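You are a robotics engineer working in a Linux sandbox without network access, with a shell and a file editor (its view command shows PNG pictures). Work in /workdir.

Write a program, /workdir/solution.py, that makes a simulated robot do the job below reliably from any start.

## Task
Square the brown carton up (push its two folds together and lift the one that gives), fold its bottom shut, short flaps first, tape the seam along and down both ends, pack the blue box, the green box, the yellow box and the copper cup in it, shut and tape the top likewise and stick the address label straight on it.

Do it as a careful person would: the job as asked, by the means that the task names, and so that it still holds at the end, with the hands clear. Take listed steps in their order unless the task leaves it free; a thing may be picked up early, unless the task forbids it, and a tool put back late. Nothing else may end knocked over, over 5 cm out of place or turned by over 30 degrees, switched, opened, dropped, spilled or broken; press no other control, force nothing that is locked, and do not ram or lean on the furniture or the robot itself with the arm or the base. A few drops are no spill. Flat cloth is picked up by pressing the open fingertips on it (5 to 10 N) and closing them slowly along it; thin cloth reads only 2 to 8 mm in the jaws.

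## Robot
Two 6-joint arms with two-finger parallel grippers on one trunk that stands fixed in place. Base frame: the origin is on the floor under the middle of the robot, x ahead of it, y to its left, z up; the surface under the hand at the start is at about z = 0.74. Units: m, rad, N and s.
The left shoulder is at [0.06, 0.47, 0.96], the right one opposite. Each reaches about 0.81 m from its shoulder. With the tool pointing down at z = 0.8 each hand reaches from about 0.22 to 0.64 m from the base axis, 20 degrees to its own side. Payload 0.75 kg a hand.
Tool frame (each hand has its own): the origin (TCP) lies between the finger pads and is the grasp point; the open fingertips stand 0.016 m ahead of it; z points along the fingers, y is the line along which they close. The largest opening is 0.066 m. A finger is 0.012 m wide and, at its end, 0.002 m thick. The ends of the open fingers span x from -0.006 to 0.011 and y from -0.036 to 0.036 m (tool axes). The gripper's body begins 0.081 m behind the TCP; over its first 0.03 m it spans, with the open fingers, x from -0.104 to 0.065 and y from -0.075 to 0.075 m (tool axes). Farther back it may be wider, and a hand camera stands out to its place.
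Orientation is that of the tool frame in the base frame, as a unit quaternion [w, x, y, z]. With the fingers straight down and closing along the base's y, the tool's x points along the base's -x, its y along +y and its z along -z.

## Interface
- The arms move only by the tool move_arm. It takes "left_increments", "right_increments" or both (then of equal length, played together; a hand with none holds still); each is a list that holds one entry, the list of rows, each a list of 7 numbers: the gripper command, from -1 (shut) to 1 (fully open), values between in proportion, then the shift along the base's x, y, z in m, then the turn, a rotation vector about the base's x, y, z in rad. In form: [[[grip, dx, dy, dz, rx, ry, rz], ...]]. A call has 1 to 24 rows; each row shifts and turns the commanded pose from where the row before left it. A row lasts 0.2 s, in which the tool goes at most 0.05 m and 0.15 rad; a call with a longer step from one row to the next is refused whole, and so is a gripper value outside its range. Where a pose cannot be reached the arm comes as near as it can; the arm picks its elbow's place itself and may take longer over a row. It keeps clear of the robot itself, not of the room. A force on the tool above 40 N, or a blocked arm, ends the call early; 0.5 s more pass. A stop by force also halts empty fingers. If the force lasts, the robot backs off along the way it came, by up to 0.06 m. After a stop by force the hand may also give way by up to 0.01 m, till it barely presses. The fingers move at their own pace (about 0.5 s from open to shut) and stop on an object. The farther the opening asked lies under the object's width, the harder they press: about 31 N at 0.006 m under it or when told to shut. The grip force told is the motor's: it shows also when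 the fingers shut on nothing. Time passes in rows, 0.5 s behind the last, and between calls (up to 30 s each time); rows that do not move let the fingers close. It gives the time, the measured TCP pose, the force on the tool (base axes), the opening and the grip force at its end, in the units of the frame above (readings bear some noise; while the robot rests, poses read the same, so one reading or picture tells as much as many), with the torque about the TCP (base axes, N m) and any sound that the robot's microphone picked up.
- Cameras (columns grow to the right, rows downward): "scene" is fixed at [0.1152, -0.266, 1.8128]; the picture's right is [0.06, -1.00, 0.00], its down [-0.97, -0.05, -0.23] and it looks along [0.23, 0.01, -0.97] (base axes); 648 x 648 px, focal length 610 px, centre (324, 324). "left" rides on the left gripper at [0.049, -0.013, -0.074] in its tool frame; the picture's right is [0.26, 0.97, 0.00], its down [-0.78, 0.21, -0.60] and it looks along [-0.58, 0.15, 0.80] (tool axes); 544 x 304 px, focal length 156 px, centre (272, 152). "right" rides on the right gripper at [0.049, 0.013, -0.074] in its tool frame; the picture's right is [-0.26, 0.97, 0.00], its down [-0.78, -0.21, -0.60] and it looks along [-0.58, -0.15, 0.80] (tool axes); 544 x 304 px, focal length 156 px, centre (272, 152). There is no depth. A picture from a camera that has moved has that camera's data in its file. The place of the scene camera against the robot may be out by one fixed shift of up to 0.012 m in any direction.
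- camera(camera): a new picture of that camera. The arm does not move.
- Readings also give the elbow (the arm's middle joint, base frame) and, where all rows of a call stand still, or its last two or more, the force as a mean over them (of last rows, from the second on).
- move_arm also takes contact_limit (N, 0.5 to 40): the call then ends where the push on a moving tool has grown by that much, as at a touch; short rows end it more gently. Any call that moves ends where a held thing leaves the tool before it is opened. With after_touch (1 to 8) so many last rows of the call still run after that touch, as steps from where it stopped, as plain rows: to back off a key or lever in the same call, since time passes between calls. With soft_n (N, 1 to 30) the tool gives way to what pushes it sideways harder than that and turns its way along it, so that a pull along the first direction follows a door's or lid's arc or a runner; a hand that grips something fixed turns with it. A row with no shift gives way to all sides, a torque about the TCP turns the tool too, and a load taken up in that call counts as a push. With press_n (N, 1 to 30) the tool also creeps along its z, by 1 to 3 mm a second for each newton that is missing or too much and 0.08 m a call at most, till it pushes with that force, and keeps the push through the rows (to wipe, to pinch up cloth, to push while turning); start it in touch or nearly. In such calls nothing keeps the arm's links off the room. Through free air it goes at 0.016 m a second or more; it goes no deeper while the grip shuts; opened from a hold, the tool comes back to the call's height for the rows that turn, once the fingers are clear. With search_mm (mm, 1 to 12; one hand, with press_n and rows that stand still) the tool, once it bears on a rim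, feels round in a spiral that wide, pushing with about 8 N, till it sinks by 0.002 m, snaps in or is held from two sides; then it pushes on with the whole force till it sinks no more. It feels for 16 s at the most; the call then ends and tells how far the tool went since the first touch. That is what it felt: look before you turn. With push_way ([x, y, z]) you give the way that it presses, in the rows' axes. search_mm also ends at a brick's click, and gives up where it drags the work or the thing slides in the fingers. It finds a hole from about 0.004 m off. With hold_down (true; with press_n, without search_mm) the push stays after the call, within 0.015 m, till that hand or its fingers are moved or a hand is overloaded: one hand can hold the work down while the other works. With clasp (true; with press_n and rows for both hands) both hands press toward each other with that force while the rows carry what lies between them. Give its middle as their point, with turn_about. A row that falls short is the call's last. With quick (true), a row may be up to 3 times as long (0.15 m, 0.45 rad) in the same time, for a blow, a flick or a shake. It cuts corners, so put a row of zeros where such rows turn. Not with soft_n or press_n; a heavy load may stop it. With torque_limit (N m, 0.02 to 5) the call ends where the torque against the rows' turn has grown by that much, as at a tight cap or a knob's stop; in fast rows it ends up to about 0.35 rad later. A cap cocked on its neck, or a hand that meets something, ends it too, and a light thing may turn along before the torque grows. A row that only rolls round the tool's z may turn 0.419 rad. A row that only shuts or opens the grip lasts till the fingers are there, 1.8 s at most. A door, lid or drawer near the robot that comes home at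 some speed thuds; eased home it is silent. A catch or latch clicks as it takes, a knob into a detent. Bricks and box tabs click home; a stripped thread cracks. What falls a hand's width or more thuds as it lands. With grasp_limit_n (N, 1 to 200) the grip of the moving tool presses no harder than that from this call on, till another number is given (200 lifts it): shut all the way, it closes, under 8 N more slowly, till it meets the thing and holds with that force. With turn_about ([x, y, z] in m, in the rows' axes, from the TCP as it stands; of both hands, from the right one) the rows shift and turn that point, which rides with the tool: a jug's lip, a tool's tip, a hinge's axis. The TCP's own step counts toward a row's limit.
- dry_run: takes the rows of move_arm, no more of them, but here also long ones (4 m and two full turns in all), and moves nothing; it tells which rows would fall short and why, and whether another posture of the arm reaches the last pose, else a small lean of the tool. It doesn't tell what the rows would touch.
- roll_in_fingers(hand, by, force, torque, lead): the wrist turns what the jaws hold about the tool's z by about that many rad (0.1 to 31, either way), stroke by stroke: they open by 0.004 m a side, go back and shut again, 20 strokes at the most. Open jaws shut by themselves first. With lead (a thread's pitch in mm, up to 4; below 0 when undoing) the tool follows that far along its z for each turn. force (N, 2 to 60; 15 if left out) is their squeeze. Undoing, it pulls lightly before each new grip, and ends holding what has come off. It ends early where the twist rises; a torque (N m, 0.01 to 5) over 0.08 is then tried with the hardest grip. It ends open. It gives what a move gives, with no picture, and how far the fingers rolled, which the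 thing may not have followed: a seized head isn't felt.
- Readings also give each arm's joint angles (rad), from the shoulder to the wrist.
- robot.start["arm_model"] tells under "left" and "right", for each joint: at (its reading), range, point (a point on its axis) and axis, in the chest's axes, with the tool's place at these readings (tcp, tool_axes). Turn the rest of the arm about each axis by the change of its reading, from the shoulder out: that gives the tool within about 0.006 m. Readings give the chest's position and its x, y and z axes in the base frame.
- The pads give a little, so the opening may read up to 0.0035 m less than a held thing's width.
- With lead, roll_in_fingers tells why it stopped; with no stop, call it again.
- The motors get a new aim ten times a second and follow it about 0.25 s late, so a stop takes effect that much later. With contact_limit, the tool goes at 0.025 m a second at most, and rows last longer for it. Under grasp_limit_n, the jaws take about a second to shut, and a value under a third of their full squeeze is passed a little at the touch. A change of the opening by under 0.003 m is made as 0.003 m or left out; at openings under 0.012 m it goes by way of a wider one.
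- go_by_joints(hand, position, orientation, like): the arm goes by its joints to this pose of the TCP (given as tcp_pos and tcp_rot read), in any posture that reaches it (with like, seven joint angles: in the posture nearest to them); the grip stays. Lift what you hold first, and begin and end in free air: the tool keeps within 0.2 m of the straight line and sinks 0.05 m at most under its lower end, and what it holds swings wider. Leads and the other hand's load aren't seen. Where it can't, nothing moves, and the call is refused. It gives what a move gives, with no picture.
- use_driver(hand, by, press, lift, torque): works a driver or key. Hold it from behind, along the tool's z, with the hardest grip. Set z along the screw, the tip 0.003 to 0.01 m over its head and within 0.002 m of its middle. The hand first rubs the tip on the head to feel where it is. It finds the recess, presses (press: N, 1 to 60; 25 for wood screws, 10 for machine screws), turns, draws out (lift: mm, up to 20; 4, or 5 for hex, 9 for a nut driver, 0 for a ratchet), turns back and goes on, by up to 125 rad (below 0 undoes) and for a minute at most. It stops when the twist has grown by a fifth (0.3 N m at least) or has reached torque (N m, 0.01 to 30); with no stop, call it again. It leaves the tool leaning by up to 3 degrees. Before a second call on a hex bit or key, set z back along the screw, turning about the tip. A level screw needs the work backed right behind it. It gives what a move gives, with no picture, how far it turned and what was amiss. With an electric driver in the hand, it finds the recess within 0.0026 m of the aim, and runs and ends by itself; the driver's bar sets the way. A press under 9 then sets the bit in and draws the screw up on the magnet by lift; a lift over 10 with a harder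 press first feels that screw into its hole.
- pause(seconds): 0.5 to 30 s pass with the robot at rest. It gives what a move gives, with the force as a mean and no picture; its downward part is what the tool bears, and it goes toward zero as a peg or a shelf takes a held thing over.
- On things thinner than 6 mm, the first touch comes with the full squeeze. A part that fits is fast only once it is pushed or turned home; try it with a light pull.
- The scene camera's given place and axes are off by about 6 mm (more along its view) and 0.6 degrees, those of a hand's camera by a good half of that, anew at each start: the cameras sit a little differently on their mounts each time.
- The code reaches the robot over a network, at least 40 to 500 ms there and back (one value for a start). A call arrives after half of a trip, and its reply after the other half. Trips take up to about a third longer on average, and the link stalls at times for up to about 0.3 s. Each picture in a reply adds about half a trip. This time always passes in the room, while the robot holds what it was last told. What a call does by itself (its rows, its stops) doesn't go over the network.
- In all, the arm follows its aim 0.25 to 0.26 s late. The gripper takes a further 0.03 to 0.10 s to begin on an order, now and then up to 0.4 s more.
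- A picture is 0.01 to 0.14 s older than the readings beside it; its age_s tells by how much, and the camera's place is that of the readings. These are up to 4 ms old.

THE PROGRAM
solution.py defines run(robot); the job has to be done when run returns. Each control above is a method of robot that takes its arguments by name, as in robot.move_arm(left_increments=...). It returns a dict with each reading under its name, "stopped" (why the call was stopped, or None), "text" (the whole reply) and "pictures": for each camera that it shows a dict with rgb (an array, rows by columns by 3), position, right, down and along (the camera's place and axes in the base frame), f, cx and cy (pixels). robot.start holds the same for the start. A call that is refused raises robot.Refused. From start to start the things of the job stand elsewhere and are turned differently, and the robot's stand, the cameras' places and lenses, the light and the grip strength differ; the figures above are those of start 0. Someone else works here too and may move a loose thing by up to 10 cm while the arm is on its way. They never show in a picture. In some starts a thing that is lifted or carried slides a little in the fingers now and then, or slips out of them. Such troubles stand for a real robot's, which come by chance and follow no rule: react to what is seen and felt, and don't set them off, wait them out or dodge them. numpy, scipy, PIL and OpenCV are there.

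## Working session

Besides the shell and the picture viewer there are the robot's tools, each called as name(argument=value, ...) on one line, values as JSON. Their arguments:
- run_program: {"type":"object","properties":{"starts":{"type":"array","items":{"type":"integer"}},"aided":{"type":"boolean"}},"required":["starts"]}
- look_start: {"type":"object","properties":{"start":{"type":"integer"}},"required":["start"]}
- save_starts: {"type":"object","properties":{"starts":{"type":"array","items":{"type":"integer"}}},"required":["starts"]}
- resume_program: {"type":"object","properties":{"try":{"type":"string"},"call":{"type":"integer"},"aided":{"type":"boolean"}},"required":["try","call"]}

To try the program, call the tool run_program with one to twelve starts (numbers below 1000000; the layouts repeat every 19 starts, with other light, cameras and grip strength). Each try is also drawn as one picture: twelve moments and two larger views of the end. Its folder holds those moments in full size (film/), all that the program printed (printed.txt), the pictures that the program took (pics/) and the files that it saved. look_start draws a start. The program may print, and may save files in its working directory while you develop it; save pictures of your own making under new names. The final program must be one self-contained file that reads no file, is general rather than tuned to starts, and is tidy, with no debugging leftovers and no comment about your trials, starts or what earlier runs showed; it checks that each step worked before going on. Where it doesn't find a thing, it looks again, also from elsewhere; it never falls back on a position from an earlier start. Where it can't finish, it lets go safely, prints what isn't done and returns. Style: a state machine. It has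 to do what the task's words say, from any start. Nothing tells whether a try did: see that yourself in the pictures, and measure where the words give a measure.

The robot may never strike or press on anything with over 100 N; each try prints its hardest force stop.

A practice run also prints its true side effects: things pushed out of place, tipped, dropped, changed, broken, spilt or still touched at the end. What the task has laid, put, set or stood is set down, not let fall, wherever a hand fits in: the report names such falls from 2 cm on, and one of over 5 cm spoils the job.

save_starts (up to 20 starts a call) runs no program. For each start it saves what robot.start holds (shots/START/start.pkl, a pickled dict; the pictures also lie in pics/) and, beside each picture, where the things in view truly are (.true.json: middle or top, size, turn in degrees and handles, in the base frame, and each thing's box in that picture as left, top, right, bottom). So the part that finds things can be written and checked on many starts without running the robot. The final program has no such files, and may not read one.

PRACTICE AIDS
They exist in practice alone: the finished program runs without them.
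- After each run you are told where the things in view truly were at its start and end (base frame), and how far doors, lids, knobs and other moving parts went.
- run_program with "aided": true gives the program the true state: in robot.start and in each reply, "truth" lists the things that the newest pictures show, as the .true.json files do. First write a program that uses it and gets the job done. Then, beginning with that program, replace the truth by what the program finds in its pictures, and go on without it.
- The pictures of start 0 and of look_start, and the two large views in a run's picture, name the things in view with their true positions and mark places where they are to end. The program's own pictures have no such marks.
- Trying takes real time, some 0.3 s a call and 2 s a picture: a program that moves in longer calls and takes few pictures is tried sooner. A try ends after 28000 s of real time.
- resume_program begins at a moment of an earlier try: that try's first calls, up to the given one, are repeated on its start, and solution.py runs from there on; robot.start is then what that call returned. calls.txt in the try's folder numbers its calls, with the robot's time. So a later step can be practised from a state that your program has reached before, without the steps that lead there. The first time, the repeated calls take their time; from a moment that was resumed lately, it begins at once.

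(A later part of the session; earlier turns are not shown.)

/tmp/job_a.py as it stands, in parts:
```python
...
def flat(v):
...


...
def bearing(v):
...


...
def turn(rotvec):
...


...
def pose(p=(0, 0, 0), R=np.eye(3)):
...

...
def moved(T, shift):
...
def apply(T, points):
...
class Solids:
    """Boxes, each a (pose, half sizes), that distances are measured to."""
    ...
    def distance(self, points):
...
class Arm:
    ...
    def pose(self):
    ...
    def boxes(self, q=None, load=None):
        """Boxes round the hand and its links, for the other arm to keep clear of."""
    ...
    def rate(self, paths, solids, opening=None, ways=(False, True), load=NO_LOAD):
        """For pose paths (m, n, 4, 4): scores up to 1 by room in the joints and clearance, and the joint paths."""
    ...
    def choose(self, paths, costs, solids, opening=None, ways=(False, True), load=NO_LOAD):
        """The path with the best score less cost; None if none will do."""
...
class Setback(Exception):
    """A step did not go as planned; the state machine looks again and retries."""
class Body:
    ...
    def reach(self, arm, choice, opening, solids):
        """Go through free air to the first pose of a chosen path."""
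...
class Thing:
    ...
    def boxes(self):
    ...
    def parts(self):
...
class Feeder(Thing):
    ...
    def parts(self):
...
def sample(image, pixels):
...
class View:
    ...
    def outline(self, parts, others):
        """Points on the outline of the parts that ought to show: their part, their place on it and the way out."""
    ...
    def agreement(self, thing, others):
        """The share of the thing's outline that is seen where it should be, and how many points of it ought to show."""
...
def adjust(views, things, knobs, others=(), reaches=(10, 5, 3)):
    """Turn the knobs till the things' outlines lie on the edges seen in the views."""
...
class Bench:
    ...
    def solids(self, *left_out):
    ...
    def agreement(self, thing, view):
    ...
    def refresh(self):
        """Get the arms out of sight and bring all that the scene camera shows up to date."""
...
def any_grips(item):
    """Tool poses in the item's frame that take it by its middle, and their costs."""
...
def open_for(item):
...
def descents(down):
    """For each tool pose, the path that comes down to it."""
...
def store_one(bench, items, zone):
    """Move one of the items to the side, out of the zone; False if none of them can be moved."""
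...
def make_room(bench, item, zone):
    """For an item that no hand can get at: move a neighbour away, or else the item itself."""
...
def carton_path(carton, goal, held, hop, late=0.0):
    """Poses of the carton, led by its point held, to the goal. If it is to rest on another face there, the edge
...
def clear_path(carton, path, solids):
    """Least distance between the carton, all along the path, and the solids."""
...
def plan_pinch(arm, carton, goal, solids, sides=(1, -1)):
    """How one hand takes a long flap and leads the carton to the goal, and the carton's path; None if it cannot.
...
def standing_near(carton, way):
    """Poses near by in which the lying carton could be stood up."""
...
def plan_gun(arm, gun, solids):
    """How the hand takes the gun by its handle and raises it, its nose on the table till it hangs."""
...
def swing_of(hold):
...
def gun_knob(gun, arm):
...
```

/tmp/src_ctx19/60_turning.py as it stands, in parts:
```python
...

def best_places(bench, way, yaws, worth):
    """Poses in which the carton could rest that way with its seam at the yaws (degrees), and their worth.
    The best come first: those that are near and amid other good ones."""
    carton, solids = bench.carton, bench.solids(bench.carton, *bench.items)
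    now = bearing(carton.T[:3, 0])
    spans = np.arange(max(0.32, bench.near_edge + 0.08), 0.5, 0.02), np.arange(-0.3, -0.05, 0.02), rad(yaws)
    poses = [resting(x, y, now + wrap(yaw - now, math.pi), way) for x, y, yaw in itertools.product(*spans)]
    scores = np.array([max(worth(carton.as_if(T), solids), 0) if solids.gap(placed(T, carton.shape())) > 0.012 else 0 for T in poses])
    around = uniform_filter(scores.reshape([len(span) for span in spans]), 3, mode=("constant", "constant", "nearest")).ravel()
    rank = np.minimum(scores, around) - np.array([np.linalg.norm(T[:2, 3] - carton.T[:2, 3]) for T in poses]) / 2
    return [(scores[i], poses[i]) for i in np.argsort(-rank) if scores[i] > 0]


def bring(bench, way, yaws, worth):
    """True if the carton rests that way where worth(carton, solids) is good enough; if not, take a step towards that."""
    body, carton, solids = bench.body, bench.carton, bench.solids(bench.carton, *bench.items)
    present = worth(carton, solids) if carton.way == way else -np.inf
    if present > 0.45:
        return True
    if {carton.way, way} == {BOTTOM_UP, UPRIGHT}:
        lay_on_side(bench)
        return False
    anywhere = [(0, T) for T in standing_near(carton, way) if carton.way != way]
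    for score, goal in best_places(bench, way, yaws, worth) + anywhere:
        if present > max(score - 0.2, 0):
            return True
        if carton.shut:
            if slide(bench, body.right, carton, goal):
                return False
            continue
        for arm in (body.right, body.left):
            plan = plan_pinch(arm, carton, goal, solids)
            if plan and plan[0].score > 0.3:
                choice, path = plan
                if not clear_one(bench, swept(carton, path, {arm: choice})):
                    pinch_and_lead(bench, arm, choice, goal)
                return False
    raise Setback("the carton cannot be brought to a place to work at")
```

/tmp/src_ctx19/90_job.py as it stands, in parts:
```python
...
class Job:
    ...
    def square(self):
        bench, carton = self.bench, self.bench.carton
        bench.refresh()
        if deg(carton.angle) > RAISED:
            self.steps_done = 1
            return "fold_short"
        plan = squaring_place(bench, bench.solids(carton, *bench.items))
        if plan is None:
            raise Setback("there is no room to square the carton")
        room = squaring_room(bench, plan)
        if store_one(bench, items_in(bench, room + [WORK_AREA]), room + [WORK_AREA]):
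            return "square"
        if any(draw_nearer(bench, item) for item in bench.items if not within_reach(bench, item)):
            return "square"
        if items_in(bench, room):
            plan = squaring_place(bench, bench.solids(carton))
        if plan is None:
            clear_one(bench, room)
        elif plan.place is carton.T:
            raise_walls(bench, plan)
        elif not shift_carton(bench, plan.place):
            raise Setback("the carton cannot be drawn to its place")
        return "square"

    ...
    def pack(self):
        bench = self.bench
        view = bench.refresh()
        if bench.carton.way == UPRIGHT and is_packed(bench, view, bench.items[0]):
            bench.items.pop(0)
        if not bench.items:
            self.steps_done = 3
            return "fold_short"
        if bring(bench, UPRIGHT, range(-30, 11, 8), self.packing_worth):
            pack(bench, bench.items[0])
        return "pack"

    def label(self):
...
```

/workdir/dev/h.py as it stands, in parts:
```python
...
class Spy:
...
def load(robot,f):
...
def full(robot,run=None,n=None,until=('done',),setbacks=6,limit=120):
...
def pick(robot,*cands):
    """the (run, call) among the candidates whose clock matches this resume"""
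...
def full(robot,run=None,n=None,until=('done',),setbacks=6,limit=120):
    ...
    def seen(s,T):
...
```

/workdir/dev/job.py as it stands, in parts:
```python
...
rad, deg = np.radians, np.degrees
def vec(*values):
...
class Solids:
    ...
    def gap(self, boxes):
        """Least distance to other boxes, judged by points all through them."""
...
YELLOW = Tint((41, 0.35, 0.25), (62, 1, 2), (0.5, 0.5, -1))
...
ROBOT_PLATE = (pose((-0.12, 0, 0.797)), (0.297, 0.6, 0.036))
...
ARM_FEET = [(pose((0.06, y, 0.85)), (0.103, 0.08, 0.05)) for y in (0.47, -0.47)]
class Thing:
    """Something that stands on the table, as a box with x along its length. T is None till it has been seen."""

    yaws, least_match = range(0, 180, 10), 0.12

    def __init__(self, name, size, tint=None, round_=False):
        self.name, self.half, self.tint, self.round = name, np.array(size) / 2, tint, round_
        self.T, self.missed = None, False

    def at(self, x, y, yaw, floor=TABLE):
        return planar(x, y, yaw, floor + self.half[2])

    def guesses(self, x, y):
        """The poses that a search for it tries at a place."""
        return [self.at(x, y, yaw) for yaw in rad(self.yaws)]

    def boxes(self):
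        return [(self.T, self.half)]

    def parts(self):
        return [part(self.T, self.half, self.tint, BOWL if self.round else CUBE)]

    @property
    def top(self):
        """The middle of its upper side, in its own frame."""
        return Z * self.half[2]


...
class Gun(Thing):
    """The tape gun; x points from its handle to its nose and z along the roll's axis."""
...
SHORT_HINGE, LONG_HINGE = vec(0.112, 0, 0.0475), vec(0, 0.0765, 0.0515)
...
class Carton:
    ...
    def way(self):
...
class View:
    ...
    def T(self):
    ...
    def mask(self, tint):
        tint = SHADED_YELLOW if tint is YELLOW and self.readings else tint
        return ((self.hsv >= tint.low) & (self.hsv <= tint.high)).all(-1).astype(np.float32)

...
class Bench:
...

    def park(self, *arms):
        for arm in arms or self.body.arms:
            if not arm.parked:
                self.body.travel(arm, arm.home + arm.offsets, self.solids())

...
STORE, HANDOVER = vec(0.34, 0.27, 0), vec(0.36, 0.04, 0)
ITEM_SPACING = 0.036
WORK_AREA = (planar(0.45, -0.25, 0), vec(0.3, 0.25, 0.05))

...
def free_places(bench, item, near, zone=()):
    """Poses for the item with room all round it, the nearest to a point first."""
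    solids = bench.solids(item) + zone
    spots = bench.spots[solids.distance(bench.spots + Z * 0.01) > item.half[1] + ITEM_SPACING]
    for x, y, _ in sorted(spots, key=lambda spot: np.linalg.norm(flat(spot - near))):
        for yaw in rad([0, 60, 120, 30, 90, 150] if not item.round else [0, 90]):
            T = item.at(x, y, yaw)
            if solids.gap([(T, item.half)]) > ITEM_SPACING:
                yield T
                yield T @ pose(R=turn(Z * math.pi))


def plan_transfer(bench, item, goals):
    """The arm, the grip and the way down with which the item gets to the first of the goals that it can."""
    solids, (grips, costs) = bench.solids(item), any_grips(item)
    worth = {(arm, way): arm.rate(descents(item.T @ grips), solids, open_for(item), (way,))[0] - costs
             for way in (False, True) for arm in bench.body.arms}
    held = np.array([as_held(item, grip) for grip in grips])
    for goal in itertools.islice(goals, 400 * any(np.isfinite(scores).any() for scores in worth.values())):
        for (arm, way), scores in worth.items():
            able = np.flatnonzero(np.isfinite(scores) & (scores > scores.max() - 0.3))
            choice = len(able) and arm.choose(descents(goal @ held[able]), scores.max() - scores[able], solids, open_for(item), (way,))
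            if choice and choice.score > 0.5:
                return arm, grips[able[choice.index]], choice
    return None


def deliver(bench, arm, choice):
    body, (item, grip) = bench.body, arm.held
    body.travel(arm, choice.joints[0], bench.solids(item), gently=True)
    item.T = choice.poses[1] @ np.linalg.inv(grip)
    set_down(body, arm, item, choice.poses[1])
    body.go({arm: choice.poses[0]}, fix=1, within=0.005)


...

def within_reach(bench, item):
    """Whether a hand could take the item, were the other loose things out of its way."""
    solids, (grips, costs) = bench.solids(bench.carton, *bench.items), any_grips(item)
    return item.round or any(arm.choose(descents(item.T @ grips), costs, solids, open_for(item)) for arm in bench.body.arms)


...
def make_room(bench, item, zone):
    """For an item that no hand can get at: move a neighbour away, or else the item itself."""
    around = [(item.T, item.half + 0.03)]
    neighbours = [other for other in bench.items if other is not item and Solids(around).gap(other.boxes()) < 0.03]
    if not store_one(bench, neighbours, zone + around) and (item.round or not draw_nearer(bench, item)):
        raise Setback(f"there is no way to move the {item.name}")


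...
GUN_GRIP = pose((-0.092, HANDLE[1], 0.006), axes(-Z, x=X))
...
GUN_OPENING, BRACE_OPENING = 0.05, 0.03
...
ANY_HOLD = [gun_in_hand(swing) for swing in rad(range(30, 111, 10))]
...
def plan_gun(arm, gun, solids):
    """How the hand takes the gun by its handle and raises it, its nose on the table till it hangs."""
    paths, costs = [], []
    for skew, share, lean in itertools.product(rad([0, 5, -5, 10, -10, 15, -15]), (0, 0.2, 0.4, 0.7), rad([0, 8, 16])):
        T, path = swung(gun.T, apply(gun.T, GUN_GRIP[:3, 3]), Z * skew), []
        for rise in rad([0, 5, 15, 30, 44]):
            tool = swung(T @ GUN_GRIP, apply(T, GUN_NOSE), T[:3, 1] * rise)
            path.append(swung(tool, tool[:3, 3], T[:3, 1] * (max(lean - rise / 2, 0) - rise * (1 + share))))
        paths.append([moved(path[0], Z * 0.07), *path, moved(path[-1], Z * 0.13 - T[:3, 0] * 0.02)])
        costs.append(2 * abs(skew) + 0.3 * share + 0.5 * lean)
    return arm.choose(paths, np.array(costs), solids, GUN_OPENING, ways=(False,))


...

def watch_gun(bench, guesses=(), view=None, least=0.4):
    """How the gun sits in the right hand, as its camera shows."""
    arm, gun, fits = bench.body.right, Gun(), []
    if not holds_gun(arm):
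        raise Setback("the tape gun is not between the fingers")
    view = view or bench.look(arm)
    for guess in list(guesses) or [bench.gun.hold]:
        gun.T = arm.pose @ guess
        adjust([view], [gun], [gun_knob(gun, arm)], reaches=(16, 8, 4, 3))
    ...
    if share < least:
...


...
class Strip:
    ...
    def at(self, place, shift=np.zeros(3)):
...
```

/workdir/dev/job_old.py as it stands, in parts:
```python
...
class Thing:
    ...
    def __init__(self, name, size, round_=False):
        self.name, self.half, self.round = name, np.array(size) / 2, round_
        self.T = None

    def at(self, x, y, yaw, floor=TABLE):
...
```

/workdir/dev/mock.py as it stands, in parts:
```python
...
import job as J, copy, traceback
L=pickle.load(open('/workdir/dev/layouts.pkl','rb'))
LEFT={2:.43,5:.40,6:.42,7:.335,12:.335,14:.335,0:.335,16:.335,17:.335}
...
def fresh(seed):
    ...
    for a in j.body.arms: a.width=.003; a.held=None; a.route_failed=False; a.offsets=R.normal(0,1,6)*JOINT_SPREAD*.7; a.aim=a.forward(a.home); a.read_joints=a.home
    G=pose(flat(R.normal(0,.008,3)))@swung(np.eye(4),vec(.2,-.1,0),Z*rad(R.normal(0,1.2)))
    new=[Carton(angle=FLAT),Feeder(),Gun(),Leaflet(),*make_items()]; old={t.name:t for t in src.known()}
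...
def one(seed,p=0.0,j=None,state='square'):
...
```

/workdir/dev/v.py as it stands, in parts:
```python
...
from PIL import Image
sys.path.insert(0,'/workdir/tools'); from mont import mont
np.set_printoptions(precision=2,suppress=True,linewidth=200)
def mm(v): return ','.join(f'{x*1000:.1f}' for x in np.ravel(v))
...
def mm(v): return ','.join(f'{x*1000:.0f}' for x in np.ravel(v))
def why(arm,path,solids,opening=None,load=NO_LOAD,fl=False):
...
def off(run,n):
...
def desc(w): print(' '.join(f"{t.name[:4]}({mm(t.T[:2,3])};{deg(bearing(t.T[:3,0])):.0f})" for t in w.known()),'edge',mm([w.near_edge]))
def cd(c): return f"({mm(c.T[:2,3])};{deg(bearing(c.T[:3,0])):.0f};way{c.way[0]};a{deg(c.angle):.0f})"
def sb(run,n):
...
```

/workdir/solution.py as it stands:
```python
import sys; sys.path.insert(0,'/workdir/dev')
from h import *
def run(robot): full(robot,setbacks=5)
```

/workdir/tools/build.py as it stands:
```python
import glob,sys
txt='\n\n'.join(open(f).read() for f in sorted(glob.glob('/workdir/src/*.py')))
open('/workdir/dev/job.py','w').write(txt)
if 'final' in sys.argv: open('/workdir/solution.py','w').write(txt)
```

```bash
cd /workdir; grep -n "\*bench.items\|\*self.items" src/*.py | cut -c1-170; cat > /tmp/a.py <<'E'
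from v import *
for r,n in (('168_start121',697),('168_start129',253)):
    j=sb(r,n)[0]; b=j.bench; desc(b); print(cd(b.carton)); it=b.items[0]; grips,costs=any_grips(it)
    for name,s in (('all',b.solids(it)),('no carton',b.solids(it,b.carton)),('no feeder',b.solids(it,b.feeder))):
        print(name,[round(float((a.rate(descents(it.T@grips),s,open_for(it))[0]-costs).max()),2) for a in b.body.arms])
E
tools/py /tmp/a.py; grep "  > " runs/168_start121/log.txt | cut -c5-60 | tr '\n' '|';echo; grep "  > " runs/168_start129/log.txt | cut -c5-60 | tr '\n' '|'; cat /tmp/mock_7.txt;  cat /tmp/mock_a.out | tail -n +6
```

```text
src/50_bench.py:31:        return [self.carton, self.feeder, self.gun, *self.items, self.leaflet]
src/50_bench.py:66:        others = self.known(thing) if thing is self.leaflet else self.known(self.carton, *self.items) if thing in self.items else []
src/50_bench.py:269:        for thing in (self.feeder, self.gun, *self.items):
src/55_items.py:190:    solids, (grips, costs) = bench.solids(bench.carton, *bench.items), any_grips(item)
src/60_turning.py:156:    body, carton, solids = bench.body, bench.carton, bench.solids(bench.carton, *bench.items)
src/60_turning.py:195:    carton, solids = bench.carton, bench.solids(bench.carton, *bench.items)
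src/60_turning.py:207:    body, carton, solids = bench.body, bench.carton, bench.solids(bench.carton, *bench.items)
src/90_job.py:39:        plan = squaring_place(bench, bench.solids(carton, *bench.items))
src/90_job.py:84:        fold_short_flaps(bench, plan_short_flaps(self.body, carton, bench.solids(carton, *bench.items)))
src/90_job.py:94:        fold_long_flaps(bench, plan_long_flaps(self.body, carton, bench.solids(carton, *bench.items)))
cart(420,-200;-5) labe(438,36;-147) tape(441,-581;-32) blue(556,-37;64) gree(528,224;71) yell(280,112;69) copp(337,190;27) leaf(680,-270;-6) edge 232
(420,-200;-5;way180;a89)
all [-inf, -inf]
no carton [-inf, 0.63]
no feeder [-inf, -inf]
cart(356,-41;-79) labe(500,242;180) tape(422,-442;7) blue(517,70;79) gree(362,309;57) yell(292,230;0) copp(268,350;-0) leaf(612,-118;9) edge 188
(356,-41;-79;way90;a93)
all [0.13, -inf]
no carton [0.49, -0.18]
no feeder [0.25, -inf]
120 take right blue box|147 slide right carton|165 slide right carton|181 raise_walls|268 pinch_and_lead right|346 pinch_and_lead right|576 clasp_and_lead|661 pinch_and_lead right|
98 take left copper cup|120 take left yellow box|146 slide right carton|165 raise_walls|swing(389,-197;-78;way90;a2) swing(400,-193;-68;way90;a2) swing(402,-192;-66;way90;a2) slideC(397,-202;-66) raise100 pinchr(377,-207;-66;way0;a92) pinchr(343,-165;-44;way0;a90) short pinchr(357,-219;-39;way0;a90) long tape roll(366,-261;-49;way-90;a90) pinchr(357,-262;9;way180;a90) slideB(585,-101;-123) rB(318,-57) lG(316,-33) lY(315,-36) lC(316,-33) pinchr(360,-160;-44;way180;a89) short long tape slideC(337,-198;-59)
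```

```bash
cd /workdir; cat > /tmp/e.py <<'E'
import sys; sys.path.insert(0,'/workdir/tools'); from sub import *
sub('40','''        self.T, self.missed = None, False
''','''        self.T, self.missed, self.stuck = None, False, False
''')
sub('50','''    def park(self, *arms):''','''    def lasting(self):
        """The solids that cannot be got out of the carton's way."""
        return self.solids(self.carton, *(item for item in self.items if not item.stuck))

    def park(self, *arms):''')
sub('55','''ITEM_SPACING = 0.036
''','''ITEM_SPACINGS = (0.036, 0.02)
''',
'''    """Poses for the item with room all round it, the nearest to a point first."""
    solids = bench.solids(item) + zone
    spots = bench.spots[solids.distance(bench.spots + Z * 0.01) > item.half[1] + ITEM_SPACING]
    for x, y, _ in sorted(spots, key=lambda spot: np.linalg.norm(flat(spot - near))):
        for yaw in rad([0, 60, 120, 30, 90, 150] if not item.round else [0, 90]):
            T = item.at(x, y, yaw)
            if solids.gap([(T, item.half)]) > ITEM_SPACING:
                yield T
                yield T @ pose(R=turn(Z * math.pi))
''','''    """Poses for the item with ample room all round it, then with less; the nearest to a point first."""
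    solids = bench.solids(item) + zone
    for least, most in zip(ITEM_SPACINGS, (np.inf, *ITEM_SPACINGS)):
        spots = bench.spots[solids.distance(bench.spots + Z * 0.01) > item.half[1] + least]
        spots = sorted(spots, key=lambda spot: np.linalg.norm(flat(spot - near)))
        poses = (item.at(x, y, yaw) for x, y, _ in spots for yaw in rad([0, 90] if item.round else [0, 60, 120, 30, 90, 150]))
        for T in itertools.islice((T for T in poses if least < solids.gap([(T, item.half)]) <= most), 200):
            yield T
            yield T @ pose(R=turn(Z * math.pi))
''',
'''    for goal in itertools.islice(goals, 400 * any(np.isfinite(scores).any() for scores in worth.values())):
''','''    for goal in goals if any(np.isfinite(scores).any() for scores in worth.values()) else ():
''',
'''    item.T = choice.poses[1] @ np.linalg.inv(grip)
    set_down''','''    item.T, item.stuck = choice.poses[1] @ np.linalg.inv(grip), False
    set_down''',
'''def within_reach(bench, item):
    """Whether a hand could take the item, were the other loose things out of its way."""
    solids, (grips, costs) = bench.solids(bench.carton, *bench.items), any_grips(item)
    return item.round or any(arm.choose(descents(item.T @ grips), costs, solids, open_for(item)) for arm in bench.body.arms)
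''','''def taking_score(bench, item, extra=()):
    """How well a hand could take the item, were the carton and the other items out of its way."""
    solids, (grips, costs) = bench.solids(bench.carton, *bench.items) + extra, any_grips(item)
    return max(arm.rate(descents(item.T @ grips), solids, open_for(item))[0].max() for arm in bench.body.arms)
''',
'''        raise Setback(f"there is no way to move the {item.name}")''','''        item.stuck = True
        raise Setback(f"there is no way to move the {item.name}")''')
import re
for f in ('src/60_turning.py','src/90_job.py'):
    s=open('/workdir/'+f).read()
    s=s.replace('bench.solids(bench.carton, *bench.items)','bench.lasting()').replace('bench.solids(carton, *bench.items)','bench.lasting()')
    open('/workdir/'+f,'w').write(s)
sub('90','''for item in bench.items if not within_reach(bench, item)):''','''for item in bench.items if not item.round and taking_score(bench, item) < 0):''',
'''        if bring(bench, UPRIGHT, range(-30, 11, 8), self.packing_worth):
            pack(bench, bench.items[0])
        return "pack"
''','''        if bench.items[0].stuck and bench.carton.way == UPRIGHT:
            return "give_way"
        if bring(bench, UPRIGHT, range(-30, 11, 8), self.packing_worth):
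            pack(bench, bench.items[0])
        return "pack"

    def give_way(self):
        """Get the carton out of the way of the hand that is to take the next item, and put that within easy reach."""
        bench, item = self.bench, self.bench.items[0]
        bench.refresh()
        if not bring(bench, UPRIGHT, range(-60, 1, 30), lambda carton, _: taking_score(bench, item, carton.boxes()), leftmost=0.05):
            return "give_way"
        if not store_one(bench, [item], [WORK_AREA]):
            make_room(bench, item, [WORK_AREA])
        item.stuck = False
        return "pack"
''')
sub('60','''def best_places(bench, way, yaws, worth):''','''def best_places(bench, way, yaws, worth, leftmost):''',
'np.arange(-0.3, -0.05, 0.02)','np.arange(-0.3, leftmost, 0.02)',
'def bring(bench, way, yaws, worth):','def bring(bench, way, yaws, worth, leftmost=-0.05):',
'best_places(bench, way, yaws, worth) + anywhere','best_places(bench, way, yaws, worth, leftmost) + anywhere')
E
python3 /tmp/e.py; python3 tools/build.py; cat /tmp/mock_a.out | tail -n +6; pkill -f dev/mock.py; cat > dev/mockfrom.py <<'E'
from mock import *
import mock
def f(a):
    run,n,state=a.split(',')
    j=sb(run,n[2:])[0] if n.startswith('sb') else off(run,n) if n else pickle.load(open(f'/tmp/mock_{run}.pkl','rb'))[0]
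    mock.R=np.random.default_rng(0); LOG.clear()
    for t in j.bench.all: t.stuck=False
    for arm in j.body.arms: arm.width=.003
    r=one(9000+hash(a)%1000,0,j,state); print(a,r,'\n ',' '.join(LOG),flush=True)
from multiprocessing import Pool
Pool(2).map(f,sys.argv[1:],1)
E
timeout 550 tools/py dev/mockfrom.py 168_start121,sb697,pack 168_start129,sb253,fold_short 5,,square
```

```text
12/12 ok n23 130s 
168_start121,sb697,pack 9869/8 ok n13 50s pack2: there is no way to move the blue box 
  ! pinchr(360,-282;-59;way180;a89) rB(318,-59) pinchr(351,-281;10;way180;a89) lG(317,-32) lY(318,-34) lC(314,-34) pinchr(339,-157;-49;way180;a89) short pinchr(386,-192;-47;way180;a89) long tape slideC(376,-222;-59)
168_start129,sb253,fold_short 9312/2 ok n16 52s  
  lB(341,158) pinchr(368,-86;-86;way0;a93) short pinchr(359,-198;-43;way0;a89) long tape roll(382,-202;-45;way-90;a89) pinchr(363,-185;-5;way180;a89) lB(343,-7) lG(344,-6) lY(341,-13) lC(339,-35) pinchr(366,-155;-43;way180;a91) short long tape
5,,square 9064/1 FAIL check_flaps n16 37s fetch_gun1: gun out of reach 
  lC(485,326) slideC(343,-52;-83) raise135 pinchr(388,-81;-89;way0;a91) short pinchr(361,-204;-43;way0;a89) long ! long ! long ! long ! long !
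```

```bash
cd /workdir; sed -i 's/R.normal(0,.008,3)/R.normal(0,.005,3)/; s/R.normal(0,1.2)/R.normal(0,.7)/' dev/mock.py; nohup tools/py dev/mock.py 13 45 0.04 > /tmp/mock_b.out 2>&1 & cd /workdir; grep -h "SETBACK.*not where" runs/*/log.txt | sed 's/.*SETBACK [0-9]* //; s/\[.*//' | sort | uniq -c; cat > /tmp/a.py <<'E'
from v import *
j,s=pickle.load(open('/tmp/mock_5.pkl','rb')); b=j.bench; g=b.gun; arm=b.body.right
S=b.solids(g,b.carton)
for yaw in (-20,0,20):
  print('yaw',yaw)
  for y in (-.4,-.5,-.6,-.7):
    o=[]
    for x in np.arange(.3,.68,.04):
        g.T=g.at(x,y,rad(yaw)); c=plan_gun(arm,g,S); o.append('%4.1f'%c.score if c else '   -')
    print(y,*o)
g.T=g.at(.344,-.443,rad(3))
T=g.T@GUN_GRIP; why(arm,[moved(T,Z*.07),T],S,GUN_OPENING)
E
tools/py /tmp/a.py
```

```text
      6 the blue box is not where it was 
      2 the carton is not where it was 
      3 the copper cup is not where it was 
      1 the green box is not where it was 
      2 the tape gun is not where it was 
     10 the yellow box is not where it was 
yaw -20
-0.4    -  0.8  1.0  1.0  1.0  1.0  1.0  0.9  0.8    -
-0.5    -  0.2  0.7  0.7  0.8  0.8  0.8  0.8  0.8  0.7
-0.6 -0.3 -0.3  0.2 -0.0  0.1  0.2  0.3  0.4  0.3  0.3
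-0.7  1.0  0.9  0.8  0.6  0.5  0.4  0.3  0.1 -0.0    -
yaw 0
-0.4    -  0.2  0.5  0.5  0.5  0.5  0.4  0.4  0.3  0.1
-0.5    - -0.3  0.2  0.4  0.3  0.2  0.2  0.1  0.1 -0.0
-0.6  0.8  1.0  1.0  0.9  0.9  0.8  0.7  0.6  0.5  0.3
-0.7  1.0  1.0  1.0  1.0  1.0  0.9  0.9  0.8  0.4    -
yaw 20
-0.4    - -0.2  0.5  0.5  0.5  0.5  0.5  0.5  0.5  0.5
-0.5 -0.1  0.7  1.0  1.0  1.0  1.0  1.0  0.9  0.8  0.5
-0.6  0.8  1.0  1.0  1.0  1.0  1.0  0.9  0.8  0.8    -
-0.7  1.0  1.0  1.0  1.0  1.0  0.9  0.8  0.5    -    -
 spare 395,412 
 gap 42,-24
 q4 0,0
 q5 43,21
 q6 179,179
```

```bash
cd /workdir; grep "SETBACK.*gun is not where" runs/*/log.txt | cut -c1-140; cat > /tmp/e.py <<'E'
import sys; sys.path.insert(0,'/workdir/tools'); from sub import *
sub('65','rad([0, 8, 16])):','rad([0, 8, 16, 24])):')
E
python3 /tmp/e.py; python3 tools/build.py; tools/py /tmp/a.py | sed -n 6,8p; grep -n "^def jload" -A14 dev/h.py | cut -c1-200; grep -n "^def pick" -A8 dev/h.py | cut -c1-200; grep -n "^[0-9]* [a-z_]*$" runs/168_start116/log.txt | tail -7 | tr '\n' ' '
```

```text
runs/127_start73/log.txt:  SETBACK 727 the tape gun is not where it was ['fetch_gun', 'take_gun']
runs/127_start73/log.txt:  SETBACK 764 the tape gun is not where it was ['fetch_gun', 'take_gun']
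yaw 0
-0.4    -  0.2  0.5  0.5  0.5  0.5  0.4  0.4  0.3  0.1
-0.5    - -0.3  0.2  0.4  0.3  0.2  0.2  0.1  0.1 -0.0
78:def jload(robot,run,n):
79-    import glob
80-    j,n,truth,state=pickle.load(open(glob.glob(f'/workdir/runs/{run}*/ck_{n}.pkl')[0],'rb')); j.body.robot=Spy(robot,n); j.body.robot.truth=truth; patch(j); return j,state
81-def status(j):
82-    w=j.bench; C=w.carton; Tt=j.body.robot.truth
83-    if C.T is None: return ''
84-    a=[t['now'] for n,t in Tt.items() if n.startswith('brown') and n.endswith('wall') and 'now' in t]
85-    fl=lambda d:','.join(f'{deg(v):.0f}' for v in d.values())
86-    tf=' '.join(''.join(x[0] if x!='back' else 'k' for x in n.split()[2:4])+f"{t['now']:.0f}" for n,t in sorted(Tt.items()) if n.startswith('brown') and n.endswith('flap') and abs(t.get('now',0))>4
87-    return f"C({mm(C.T[:2,3])}) y{deg(bearing(C.T[:3,0])):.0f} r{deg(math.atan2(C.T[2,1],C.T[2,2])):.0f} a{deg(C.angle):.0f}/{a and round(a[0])} s{fl(C.short)} l{fl(C.long)} [{tf}] err {terr(w).spl
88-def drive(j,state,until,limit=14,setbacks=3,pics=False):
89-    w=j.bench; ref=Bench.refresh
90-    def refresh(s,*a,**k):
91-        try: v=ref(s,*a,**k)
92-        finally: log('   ',j.body.robot.n,'seen',status(j))
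191:def pick(robot,*cands):
192-    """the (run, call) among the candidates whose clock matches this resume"""
193-    import glob
194-    def t(c):
195-        for l in open(glob.glob(f'/workdir/runs/{c[0]}*/calls.txt')[0]):
196-            p=l.split()
197-            if p and p[0].rstrip(':.')==str(c[1]): return float(re.findall(r'[\d.]+',l)[1])
198-    return min(cands,key=lambda c:abs(t(c)-robot.start['clock']))
199-
61:583 pack 65:650 pack 68:692 pack 72:713 pack 76:727 pack 80:745 pack 84:759 pack 
```

```bash
cd /workdir; cat > /tmp/e.py <<'E'
import sys; sys.path.insert(0,'/workdir/tools'); from sub import *
sub('65','rad([0, 8, 16, 24])):','rad([0, 8, 16])):')
sub('40','''        self.T, self.missed, self.stuck = None, False, False
''','''        self.T = None
''','''    """Something that stands on the table, as a box with x along its length. T is None till it has been seen."""

    yaws, least_match = range(0, 180, 10), 0.12
''','''    """Something that stands on the table, as a box with x along its length. T is None till it has been seen.
    It is missed if a hand did not find it at its place, and stuck if no hand could get at it."""

    yaws, least_match = range(0, 180, 10), 0.12
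    missed = stuck = False
''')
E
python3 /tmp/e.py; python3 tools/build.py; cat > solution.py <<'E'
import sys; sys.path.insert(0,'/workdir/dev')
from h import *
def run(robot):
    r,n=pick(robot,('168_start116',713),('168_start128',497))
    full(robot,r,n,setbacks=5,until=('done',) if n==497 else ('fold_short',))
E
```

```text
(no output)
```

resume_program(try="168_start116", call=713, aided=true)

```text
start 116: the program ran to its end; ended at 1393 s after 375 calls; force stops 0; side effects: none; picture: runs/169_start116/film.png
truly, at the start (base frame, m): brown carton middle [0.42, -0.125, 0.742], turned -90.0 degrees; blue box middle [0.539, 0.047, 0.756], turned -13.0 degrees; brown carton inside top [0.375, -0.125, 0.818], turned -90.0 degrees; green box middle [0.354, 0.036, 0.754], turned -15.0 degrees; yellow box middle [0.414, 0.164, 0.752], turned -107.0 degrees; copper cup middle [0.351, 0.262, 0.761], turned -135.0 degrees; address label middle [0.52, 0.185, 0.815], turned -90.0 degrees; brown carton left bottom flap middle [0.335, -0.09, 0.748], turned to 0.0 degrees (shut 90.0, open 0.0); brown carton front bottom flap middle [0.331, -0.125, 0.742], turned to 0.0 degrees (shut 90.0, open 0.0); brown carton left wall middle [0.42, -0.09, 0.748], turned to 2.0 degrees (shut 90.0, open 0.0); brown carton back bottom flap middle [0.331, -0.275, 0.751], turned to 0.0 degrees (shut 90.0, open 0.0); brown carton back wall middle [0.42, -0.275, 0.751], turned to 178.0 degrees (shut 90.0, open 0.0); brown carton left top flap middle [0.505, -0.09, 0.748], turned to 0.0 degrees (shut 90.0, open 0.0); brown carton front top flap middle [0.509, -0.125, 0.742], turned to 0.0 degrees (shut 90.0, open 0.0); brown carton back top flap middle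 [0.509, -0.275, 0.751], turned to 0.0 degrees (shut 90.0, open 0.0); label feeder middle [0.546, 0.185, 0.777], turned -90.0 degrees
truly, at the end (base frame, m): brown carton middle [0.408, -0.123, 0.792], turned -3.0 degrees; blue box middle [0.485, -0.191, 0.764], turned -93.0 degrees; brown carton inside top [0.403, -0.2, 0.748], turned -3.0 degrees; green box middle [0.437, -0.177, 0.761], turned -93.0 degrees; yellow box middle [0.385, -0.165, 0.758], turned 87.0 degrees; copper cup middle [0.383, -0.237, 0.767], turned 162.0 degrees; address label middle [0.52, 0.185, 0.815], turned -90.0 degrees; brown carton back top flap middle [0.405, -0.275, 0.882], turned to 1.1 degrees (shut 90.0, open 0.0); red tape gun middle [0.449, -0.496, 0.769], turned 11.0 degrees
truly, parts that move: brown carton left bottom flap turns from 90 (shut) to 0 (open) degrees: 0 at the start, 0 to 152.9 on the way, 89.7 at the end; brown carton front bottom flap turns from 90 (shut) to 0 (open) degrees: 0 at the start, -1.1 to 90.3 on the way, 89.9 at the end; brown carton left wall turns from 90 (shut) to 0 (open) degrees: 2 at the start, 2 to 135 on the way, 87.4 at the end; brown carton back bottom flap turns from 90 (shut) to 0 (open) degrees: 0 at the start, -11.1 to 90.3 on the way, 89.7 at the end; brown carton back wall turns from 90 (shut) to 0 (open) degrees: 178 at the start, 45 to 178 on the way, 92.6 at the end; brown carton left top flap turns from 90 (shut) to 0 (open) degrees: 0 at the start, 0 to 0 on the way, 0 at the end; brown carton front top flap turns from 90 (shut) to 0 (open) degrees: 0 at the start, -9.1 to 7.2 on the way, -1.3 at the end; brown carton back top flap turns from 90 (shut) to 0 (open) degrees: 0 at the start, -0.7 to 4.6 on the way, 1.1 at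 the end
```

resume_program(try="168_start128", call=497, aided=true)

```text
start 128: the program ran to its end; ended at 2346 s after 1223 calls; force stops 0; side effects: none; picture: runs/170_start128/film.png
truly, at the start (base frame, m): brown carton middle [0.335, -0.159, 0.742], turned -84.0 degrees; blue box middle [0.512, 0.01, 0.756], turned -86.0 degrees; brown carton inside top [0.291, -0.163, 0.818], turned -84.0 degrees; green box middle [0.403, 0.06, 0.754], turned -164.0 degrees; yellow box middle [0.307, 0.078, 0.752], turned 20.0 degrees; copper cup middle [0.438, 0.188, 0.761], turned -155.0 degrees; address label middle [0.541, 0.169, 0.815], turned -101.0 degrees; brown carton left bottom flap middle [0.247, -0.132, 0.748], turned to 0.0 degrees (shut 90.0, open 0.0); label feeder middle [0.567, 0.164, 0.777], turned -101.0 degrees; brown carton left wall middle [0.332, -0.124, 0.748], turned to 2.0 degrees (shut 90.0, open 0.0); brown carton front bottom flap middle [0.247, -0.168, 0.742], turned to 0.0 degrees (shut 90.0, open 0.0); brown carton left top flap middle [0.416, -0.115, 0.748], turned to 0.0 degrees (shut 90.0, open 0.0); brown carton front top flap middle [0.423, -0.15, 0.742], turned to 0.0 degrees (shut 90.0, open 0.0); brown carton back bottom flap middle [0.261, -0.317, 0.751], turned to 0.0 degrees (shut 90.0, open 0.0); brown carton back wall middle [0.35, -0.308, 0.751], turned to 178.0 degrees (shut 90.0, open 0.0); brown carton back top flap middle [0.438, -0.299, 0.751], turned to 0.0 degrees (shut 90.0, open 0.0)
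truly, at the end (base frame, m): brown carton middle [0.44, -0.126, 0.792], turned -36.0 degrees; address label middle [0.41, -0.165, 0.845], turned -126.0 degrees; red tape gun middle [0.423, -0.482, 0.769], turned 11.0 degrees
truly, parts that move: brown carton left bottom flap turns from 90 (shut) to 0 (open) degrees: 0 at the start, 0 to 151.2 on the way, 89.7 at the end; brown carton left wall turns from 90 (shut) to 0 (open) degrees: 2 at the start, 2 to 135 on the way, 89.4 at the end; brown carton front bottom flap turns from 90 (shut) to 0 (open) degrees: 0 at the start, -1.3 to 90.3 on the way, 90 at the end; brown carton left top flap turns from 90 (shut) to 0 (open) degrees: 0 at the start, 0 to 150.7 on the way, 90 at the end; brown carton front top flap turns from 90 (shut) to 0 (open) degrees: 0 at the start, -6.5 to 90.3 on the way, 90.3 at the end; brown carton back bottom flap turns from 90 (shut) to 0 (open) degrees: 0 at the start, -7.3 to 90.3 on the way, 90 at the end; brown carton back wall turns from 90 (shut) to 0 (open) degrees: 178 at the start, 45 to 178 on the way, 90.6 at the end; brown carton back top flap turns from 90 (shut) to 0 (open) degrees: 0 at the start, -2.8 to 90.3 on the way, 89.9 at the end
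```

```bash
cd /workdir; for d in runs/169* runs/170*; do echo "== $(basename $d) tape x$(grep -c '^[0-9]* tape$' $d/log.txt) $(grep -h END $d/log.txt | cut -d' ' -f1-3)"; grep "SETBACK\|Error\|recover failed" $d/log.txt | cut -c1-150; done; cat /tmp/mock_b.out | cut -c1-200; pgrep -f dev/mock.py | wc -l
```

```text
== 169_start116 tape x0 1087 END fold_short
  SETBACK 721 the blue box is not where it was ['pack', 'pack', 'pack', 'transfer', 'g', 'take', 'look_closely']
  SETBACK 900 the yellow box is not where it was ['pack', 'pack', 'pack', 'transfer', 'g', 'take', 'look_closely']
  SETBACK 952 the yellow box is not where it was ['pack', 'pack', 'pack', 'g', 'take', 'look_closely']
== 170_start128 tape x2 1719 END done
  SETBACK 549 the tape gun is not seen in the hand ['fetch_gun', 'take_gun', 'watch_gun']
  SETBACK 1073 the yellow box is not where it was ['pack', 'pack', 'pack', 'g', 'take', 'look_closely']
  SETBACK 1176 the copper cup is not between the fingers ['pack', 'pack', 'pack', 'g', 'take', 'check_hold']
14/14 ok n19 74s 
13/13 ok n22 160s 
15/15 ok n24 116s 
17/17 ok n24 121s 
16/16 ok n23 153s 
18/18 ok n20 86s 
19/0 ok n19 94s 
20/1 ok n18 63s 
21/2 ok n19 90s 
22/3 ok n19 99s 
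23/4 ok n22 108s 
24/5 ok n19 71s 
25/6 ok n23 117s 
27/8 ok n20 88s 
28/9 ok n21 81s 
29/10 ok n20 93s 
30/11 ok n21 106s 
26/7 FAIL fold_short n17 564s fold_short1: the carton cannot be brought to a place to work at
31/12 ok n22 111s 
33/14 ok n20 73s 
32/13 ok n21 139s 
34/15 ok n20 80s 
35/16 ok n23 106s 
36/17 ok n20 103s 
37/18 ok n22 97s 
38/0 ok n20 81s 
39/1 ok n18 70s 
40/2 ok n19 102s 
41/3 ok n21 151s 
42/4 ok n21 129s 
43/5 ok n21 90s 
44/6 ok n22 99s 
0
```

```bash
cd /workdir; cat /tmp/mock_26.txt | head -1; cat > /tmp/a.py <<'E'
from v import *
for r,ns in (('169',(900,952)),('170',(1073,1176))):
  for n in ns:
    j,n,truth,views=sb(r,n); it=j.bench.items[0]; t=truth.get(it.name); view=views[-1][0]; a=view.camera.arm
    print(n,it.name,'missed',it.missed,'model',mm(it.T[:3,3]),'%.0f'%deg(bearing(it.T[:3,0])),'true',t and (mm(t['centre']),t['yaw'],t['tilt']),a and (mm(a.tip),mm([a.width])), j.bench.agreement(it,view))
E
tools/py /tmp/a.py; tools/py tools/mont.py /tmp/x.png 2 1 runs/169*/p_sv900.png runs/169*/p_sv952.png runs/170*/p_sv1073.png runs/170*/p_sv1176.png runs/170*/p_sv549.png
```

```text
swing(309,-188;-81;way90;a2) rB(510,-80) slideC(331,-190;-84) rB(316,-12) lB(394,279) swing(314,-196;-81;way90;a2) slideC(332,-196;-83) swing(318,-202;-77;way90;a2) slideC(340,-200;-76) MOVEDC(276,242) raise100 ! ! ! MOVEDC(321,239) ! !
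900 yellow box missed True model 418,164,752 72 true ('414,164,752', -107.0, 0) ('412,162,814', '60') (np.float64(0.22916666666666666), np.int64(48))
952 yellow box missed True model 339,-35,752 -57 true ('337,-34,752', 123.0, 0) ('327,-17,819', '60') (np.float64(0.0), np.int64(33))
1073 yellow box missed True model 342,-34,752 -62 true ('337,-34,752', -62.0, 0) ('330,-17,818', '60') (np.float64(0.0), np.int64(52))
1176 copper cup missed False model 341,-35,761 1 true ('411,-66,761', -164.0, 0) ('342,-37,770', '0') (np.float64(0.6181818181818182), np.int64(55))
```

View /tmp/x.png

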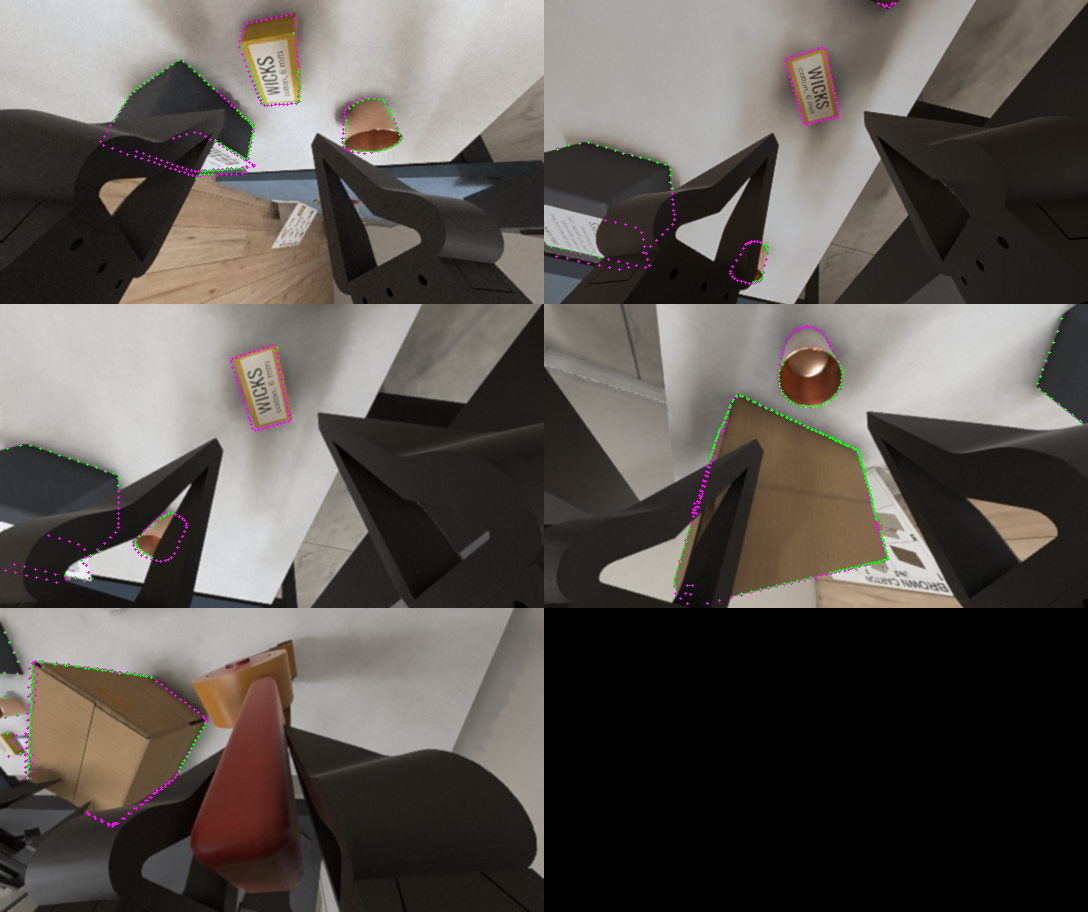

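```bash
cd /workdir; cat > /tmp/a.py <<'E'
from v import *
for r,ns in (('169',(900,952)),('170',(1073,))):
  for n in ns:
    j,n,truth,views=sb(r,n); it=j.bench.items[0]; view=views[-1][0]
    index,local,pixels,normals=view.outline(it.parts(),[])
    offs=np.arange(-6,7,1.5); lines=pixels[:,None]+normals[:,None]*offs[:,None]
    print(n,'white',view.camera.white); 
    for k,name in enumerate('hsv'): print(' ',name,np.median(sample(view.hsv[...,k],lines),0))
j,n,truth,views=sb('170',549); arm=j.body.right; view=views[-1][0]; gun=Gun(); out=[]
for guess in ANY_HOLD:
    gun.T = arm.pose @ guess
    adjust([view], [gun], [gun_knob(gun, arm)], reaches=(16, 8, 4, 3))
    h=np.linalg.inv(arm.pose) @ gun.T
    s,c=view.agreement(gun, []); out.append(f"{deg(swing_of(guess)):.0f}>{deg(swing_of(h)):.0f}:{s:.2f}")
t=truth['red tape gun']; print(*out,mm(apply(np.linalg.inv(arm.pose),vec(*t['centre']))),t['yaw'],t['tilt'],'w',mm([arm.width]),[mm(g[:3,3]) for g in ANY_HOLD[2:5]])
import glob
print([l[:150] for l in open(glob.glob('/workdir/runs/170*/log.txt')[0]) if 'seen' in l][:2])
E
tools/py /tmp/a.py
```

```text
900 white [201.06 203.2  194.47]
  h [41.39 41.09 40.78 40.11 38.29 36.91 33.18 30.57 31.72]
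  s [0.65 0.69 0.64 0.48 0.39 0.18 0.09 0.08 0.08]
  v [0.9  0.9  0.86 0.81 0.78 0.77 0.78 0.78 0.78]
952 white [228.07 216.97 204.  ]
  h [36.52 37.75 38.02 37.13 34.25 30.13 29.19 29.12 29.18]
  s [0.3  0.55 0.68 0.57 0.42 0.21 0.14 0.14 0.14]
  v [0.74 0.69 0.69 0.64 0.59 0.55 0.56 0.57 0.58]
1073 white [198.66 200.65 195.89]
  h [39.5  38.69 38.37 38.01 38.09 35.79 35.42 33.78 34.16]
  s [0.19 0.32 0.43 0.42 0.19 0.09 0.08 0.07 0.06]
  v [0.84 0.83 0.75 0.73 0.72 0.68 0.65 0.65 0.67]
30>30:0.03 40>40:0.03 50>54:0.04 60>71:0.14 70>73:0.14 80>88:0.31 90>90:0.36 100>94:0.30 110>102:0.09 8,-20,98 15.0 74 w 22 ['66,-16,77', '54,-16,87', '40,-16,94']
['    520 seen C(352,-192) y-39 r0 a88/89 s90,90,0,0 l90,90,-1,0 [kb53 fb53 lb88 rb88] err cart(3,-1;1)\n', '    521 seen C(352,-192) y-39 r0 a88/89 s90,90,0,0 l90,90,-1,0 [kb53 fb53 lb88 rb88] err cart(3,-1;1)\n']
```

```bash
cd /workdir; cat > /tmp/e.py <<'E'
import sys; sys.path.insert(0,'/workdir/tools'); from sub import *
sub('45','if tint is YELLOW and','if tint == YELLOW and')
sub('65','view=None, least=0.4)','view=None, least=0.25)')
E
python3 /tmp/e.py; python3 tools/build.py; cat > /tmp/a.py <<'E'
from v import *
j,s=pickle.load(open('/tmp/mock_26.pkl','rb')); b=j.bench; desc(b); c=b.carton; print(cd(c)); S=b.lasting()
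t=time.time(); P=best_places(b,BOTTOM_UP,(-90, -80, -70, -54, -48, -42),j.folding_worth,-.05); print(len(P),'%.0fs'%(time.time()-t))
side=int(np.sign(c.T[2,1])); cnt=Counter()
for sc,goal in P+[(0,T) for T in standing_near(c,BOTTOM_UP)]:
    path=carton_path(c,goal,LONG_HINGE*vec(0,side,1),.01)
    g=clear_path(c,path,S)
    if g<=.004: cnt['path '+min([('plate',clear_path(c,path,Solids([ROBOT_PLATE,*ARM_FEET])))]+[(t.name,clear_path(c,path,Solids(t.boxes()))) for t in (b.feeder,b.gun)],key=lambda x:x[1])[0]]+=1; continue
    r=[plan_pinch(a,c,goal,S) for a in b.body.arms]; cnt[str([p and round(float(p[0].score),1) for p in r])]+=1
print(cnt); print('gap now',[mm([Solids(x).gap(c.boxes())]) for x in ([ROBOT_PLATE],b.feeder.boxes(),b.gun.boxes())])
E
tools/py /tmp/a.py
```

```text
cart(341,-180;-76) labe(442,41;-146) tape(458,-544;-20) blue(394,279;152) gree(531,228;71) yell(284,114;-110) copp(276,242;165) leaf(687,-253;-0) edge 235
(341,-180;-76;way90;a94)
42 3s
Counter({'path label feeder': 39, 'path plate': 30})
gap now ['16', '-2', '188']
```

```bash
cd /workdir; grep -h "^  ! " runs/1[2-7]*/log.txt | sed 's/^  ! [0-9]* //; s/[0-9.]\+/N/g' | cut -c1-110 | sort | uniq -c | sort -rn | head -12; grep -H "SETBACK.*between the fingers\|SETBACK.*carton is not where" runs/1[2-7]*/log.txt | sed 's/runs.//; s/.log.txt: *SETBACK//' | cut -c1-150
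```

```text
     31 move_arm stopped in row N (left hand): the force on the tool passed its limit at N N (the readings []
     25 move_arm stopped in row N (right hand): the force on the tool passed its limit at N N (the reading []
     13 move_arm  ['right hand out of reach, approached as far as the arm can: row N (row N: the arm is stretched; sho
      9 move_arm stopped in row N (right hand): the arm was blocked (hand on something outside); the comman []
      6 move_arm  ['right hand out of reach, approached as far as the arm can: row N (row N: joint N at its end (N is 
      5 move_arm  ["right hand out of reach, approached as far as the arm can: row N (row N: the arm would meet the ro
      3 move_arm stopped in row N (right hand): the held thing left the tool; the commanded pose is now the []
      3 move_arm  ["left hand out of reach, approached as far as the arm can: row N (row N: the arm would meet the rob
      1 move_arm stopped in row N (right hand): the held thing left the tool; the commanded pose is now th []
      1 move_arm stopped in row N (right hand): the force on the tool passed its limit at N N (the readin []
      1 move_arm stopped in row N (left hand): the held thing left the tool; the commanded pose is now the  []
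      1 move_arm stopped in row N (left hand): the arm was blocked (hand on something outside); the command []
124_start40 383 the copper cup is not between the fingers ['square', 'store_one', '<genexpr>', 'transfer', 'g', 'take', 'check_hold']
124_start42 369 the copper cup is not between the fingers ['square', 'store_one', '<genexpr>', 'transfer', 'g', 'take', 'check_hold']
124_start54 341 the carton is not where it was ['square', 'g', 'raise_walls', 'confirm']
127_start61 458 the tape gun is not between the fingers ['fetch_gun', 'take_gun']
127_start61 500 the tape gun is not between the fingers ['fetch_gun', 'take_gun']
127_start61 543 the tape gun is not between the fingers ['fetch_gun', 'take_gun']
134_start65 170 the yellow box is not between the fingers ['square', 'store_one', '<genexpr>', 'transfer', 'g', 'take', 'check_hold']
134_start73 740 the flap is not between the fingers ['pack', 'bring', 'g', 'pinch_and_lead']
134_start73 760 the flap is not between the fingers ['pack', 'bring', 'g', 'pinch_and_lead']
134_start73 779 the flap is not between the fingers ['pack', 'bring', 'g', 'pinch_and_lead']
141_start63 971 the blue box is not between the fingers ['pack', 'pack', 'pack', 'g', 'take', 'check_hold']
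168_start116 707 the blue box is not between the fingers ['pack', 'pack', 'pack', 'transfer', 'g', 'take', 'check_hold']
168_start116 739 the blue box is not between the fingers ['pack', 'pack', 'pack', 'transfer', 'g', 'take', 'check_hold']
168_start116 773 the blue box is not between the fingers ['pack', 'pack', 'pack', 'transfer', 'g', 'take', 'check_hold']
168_start119 128 the green box is not between the fingers ['square', 'store_one', '<genexpr>', 'transfer', 'g', 'take', 'check_hold']
170_start128 1176 the copper cup is not between the fingers ['pack', 'pack', 'pack', 'g', 'take', 'check_hold']
```

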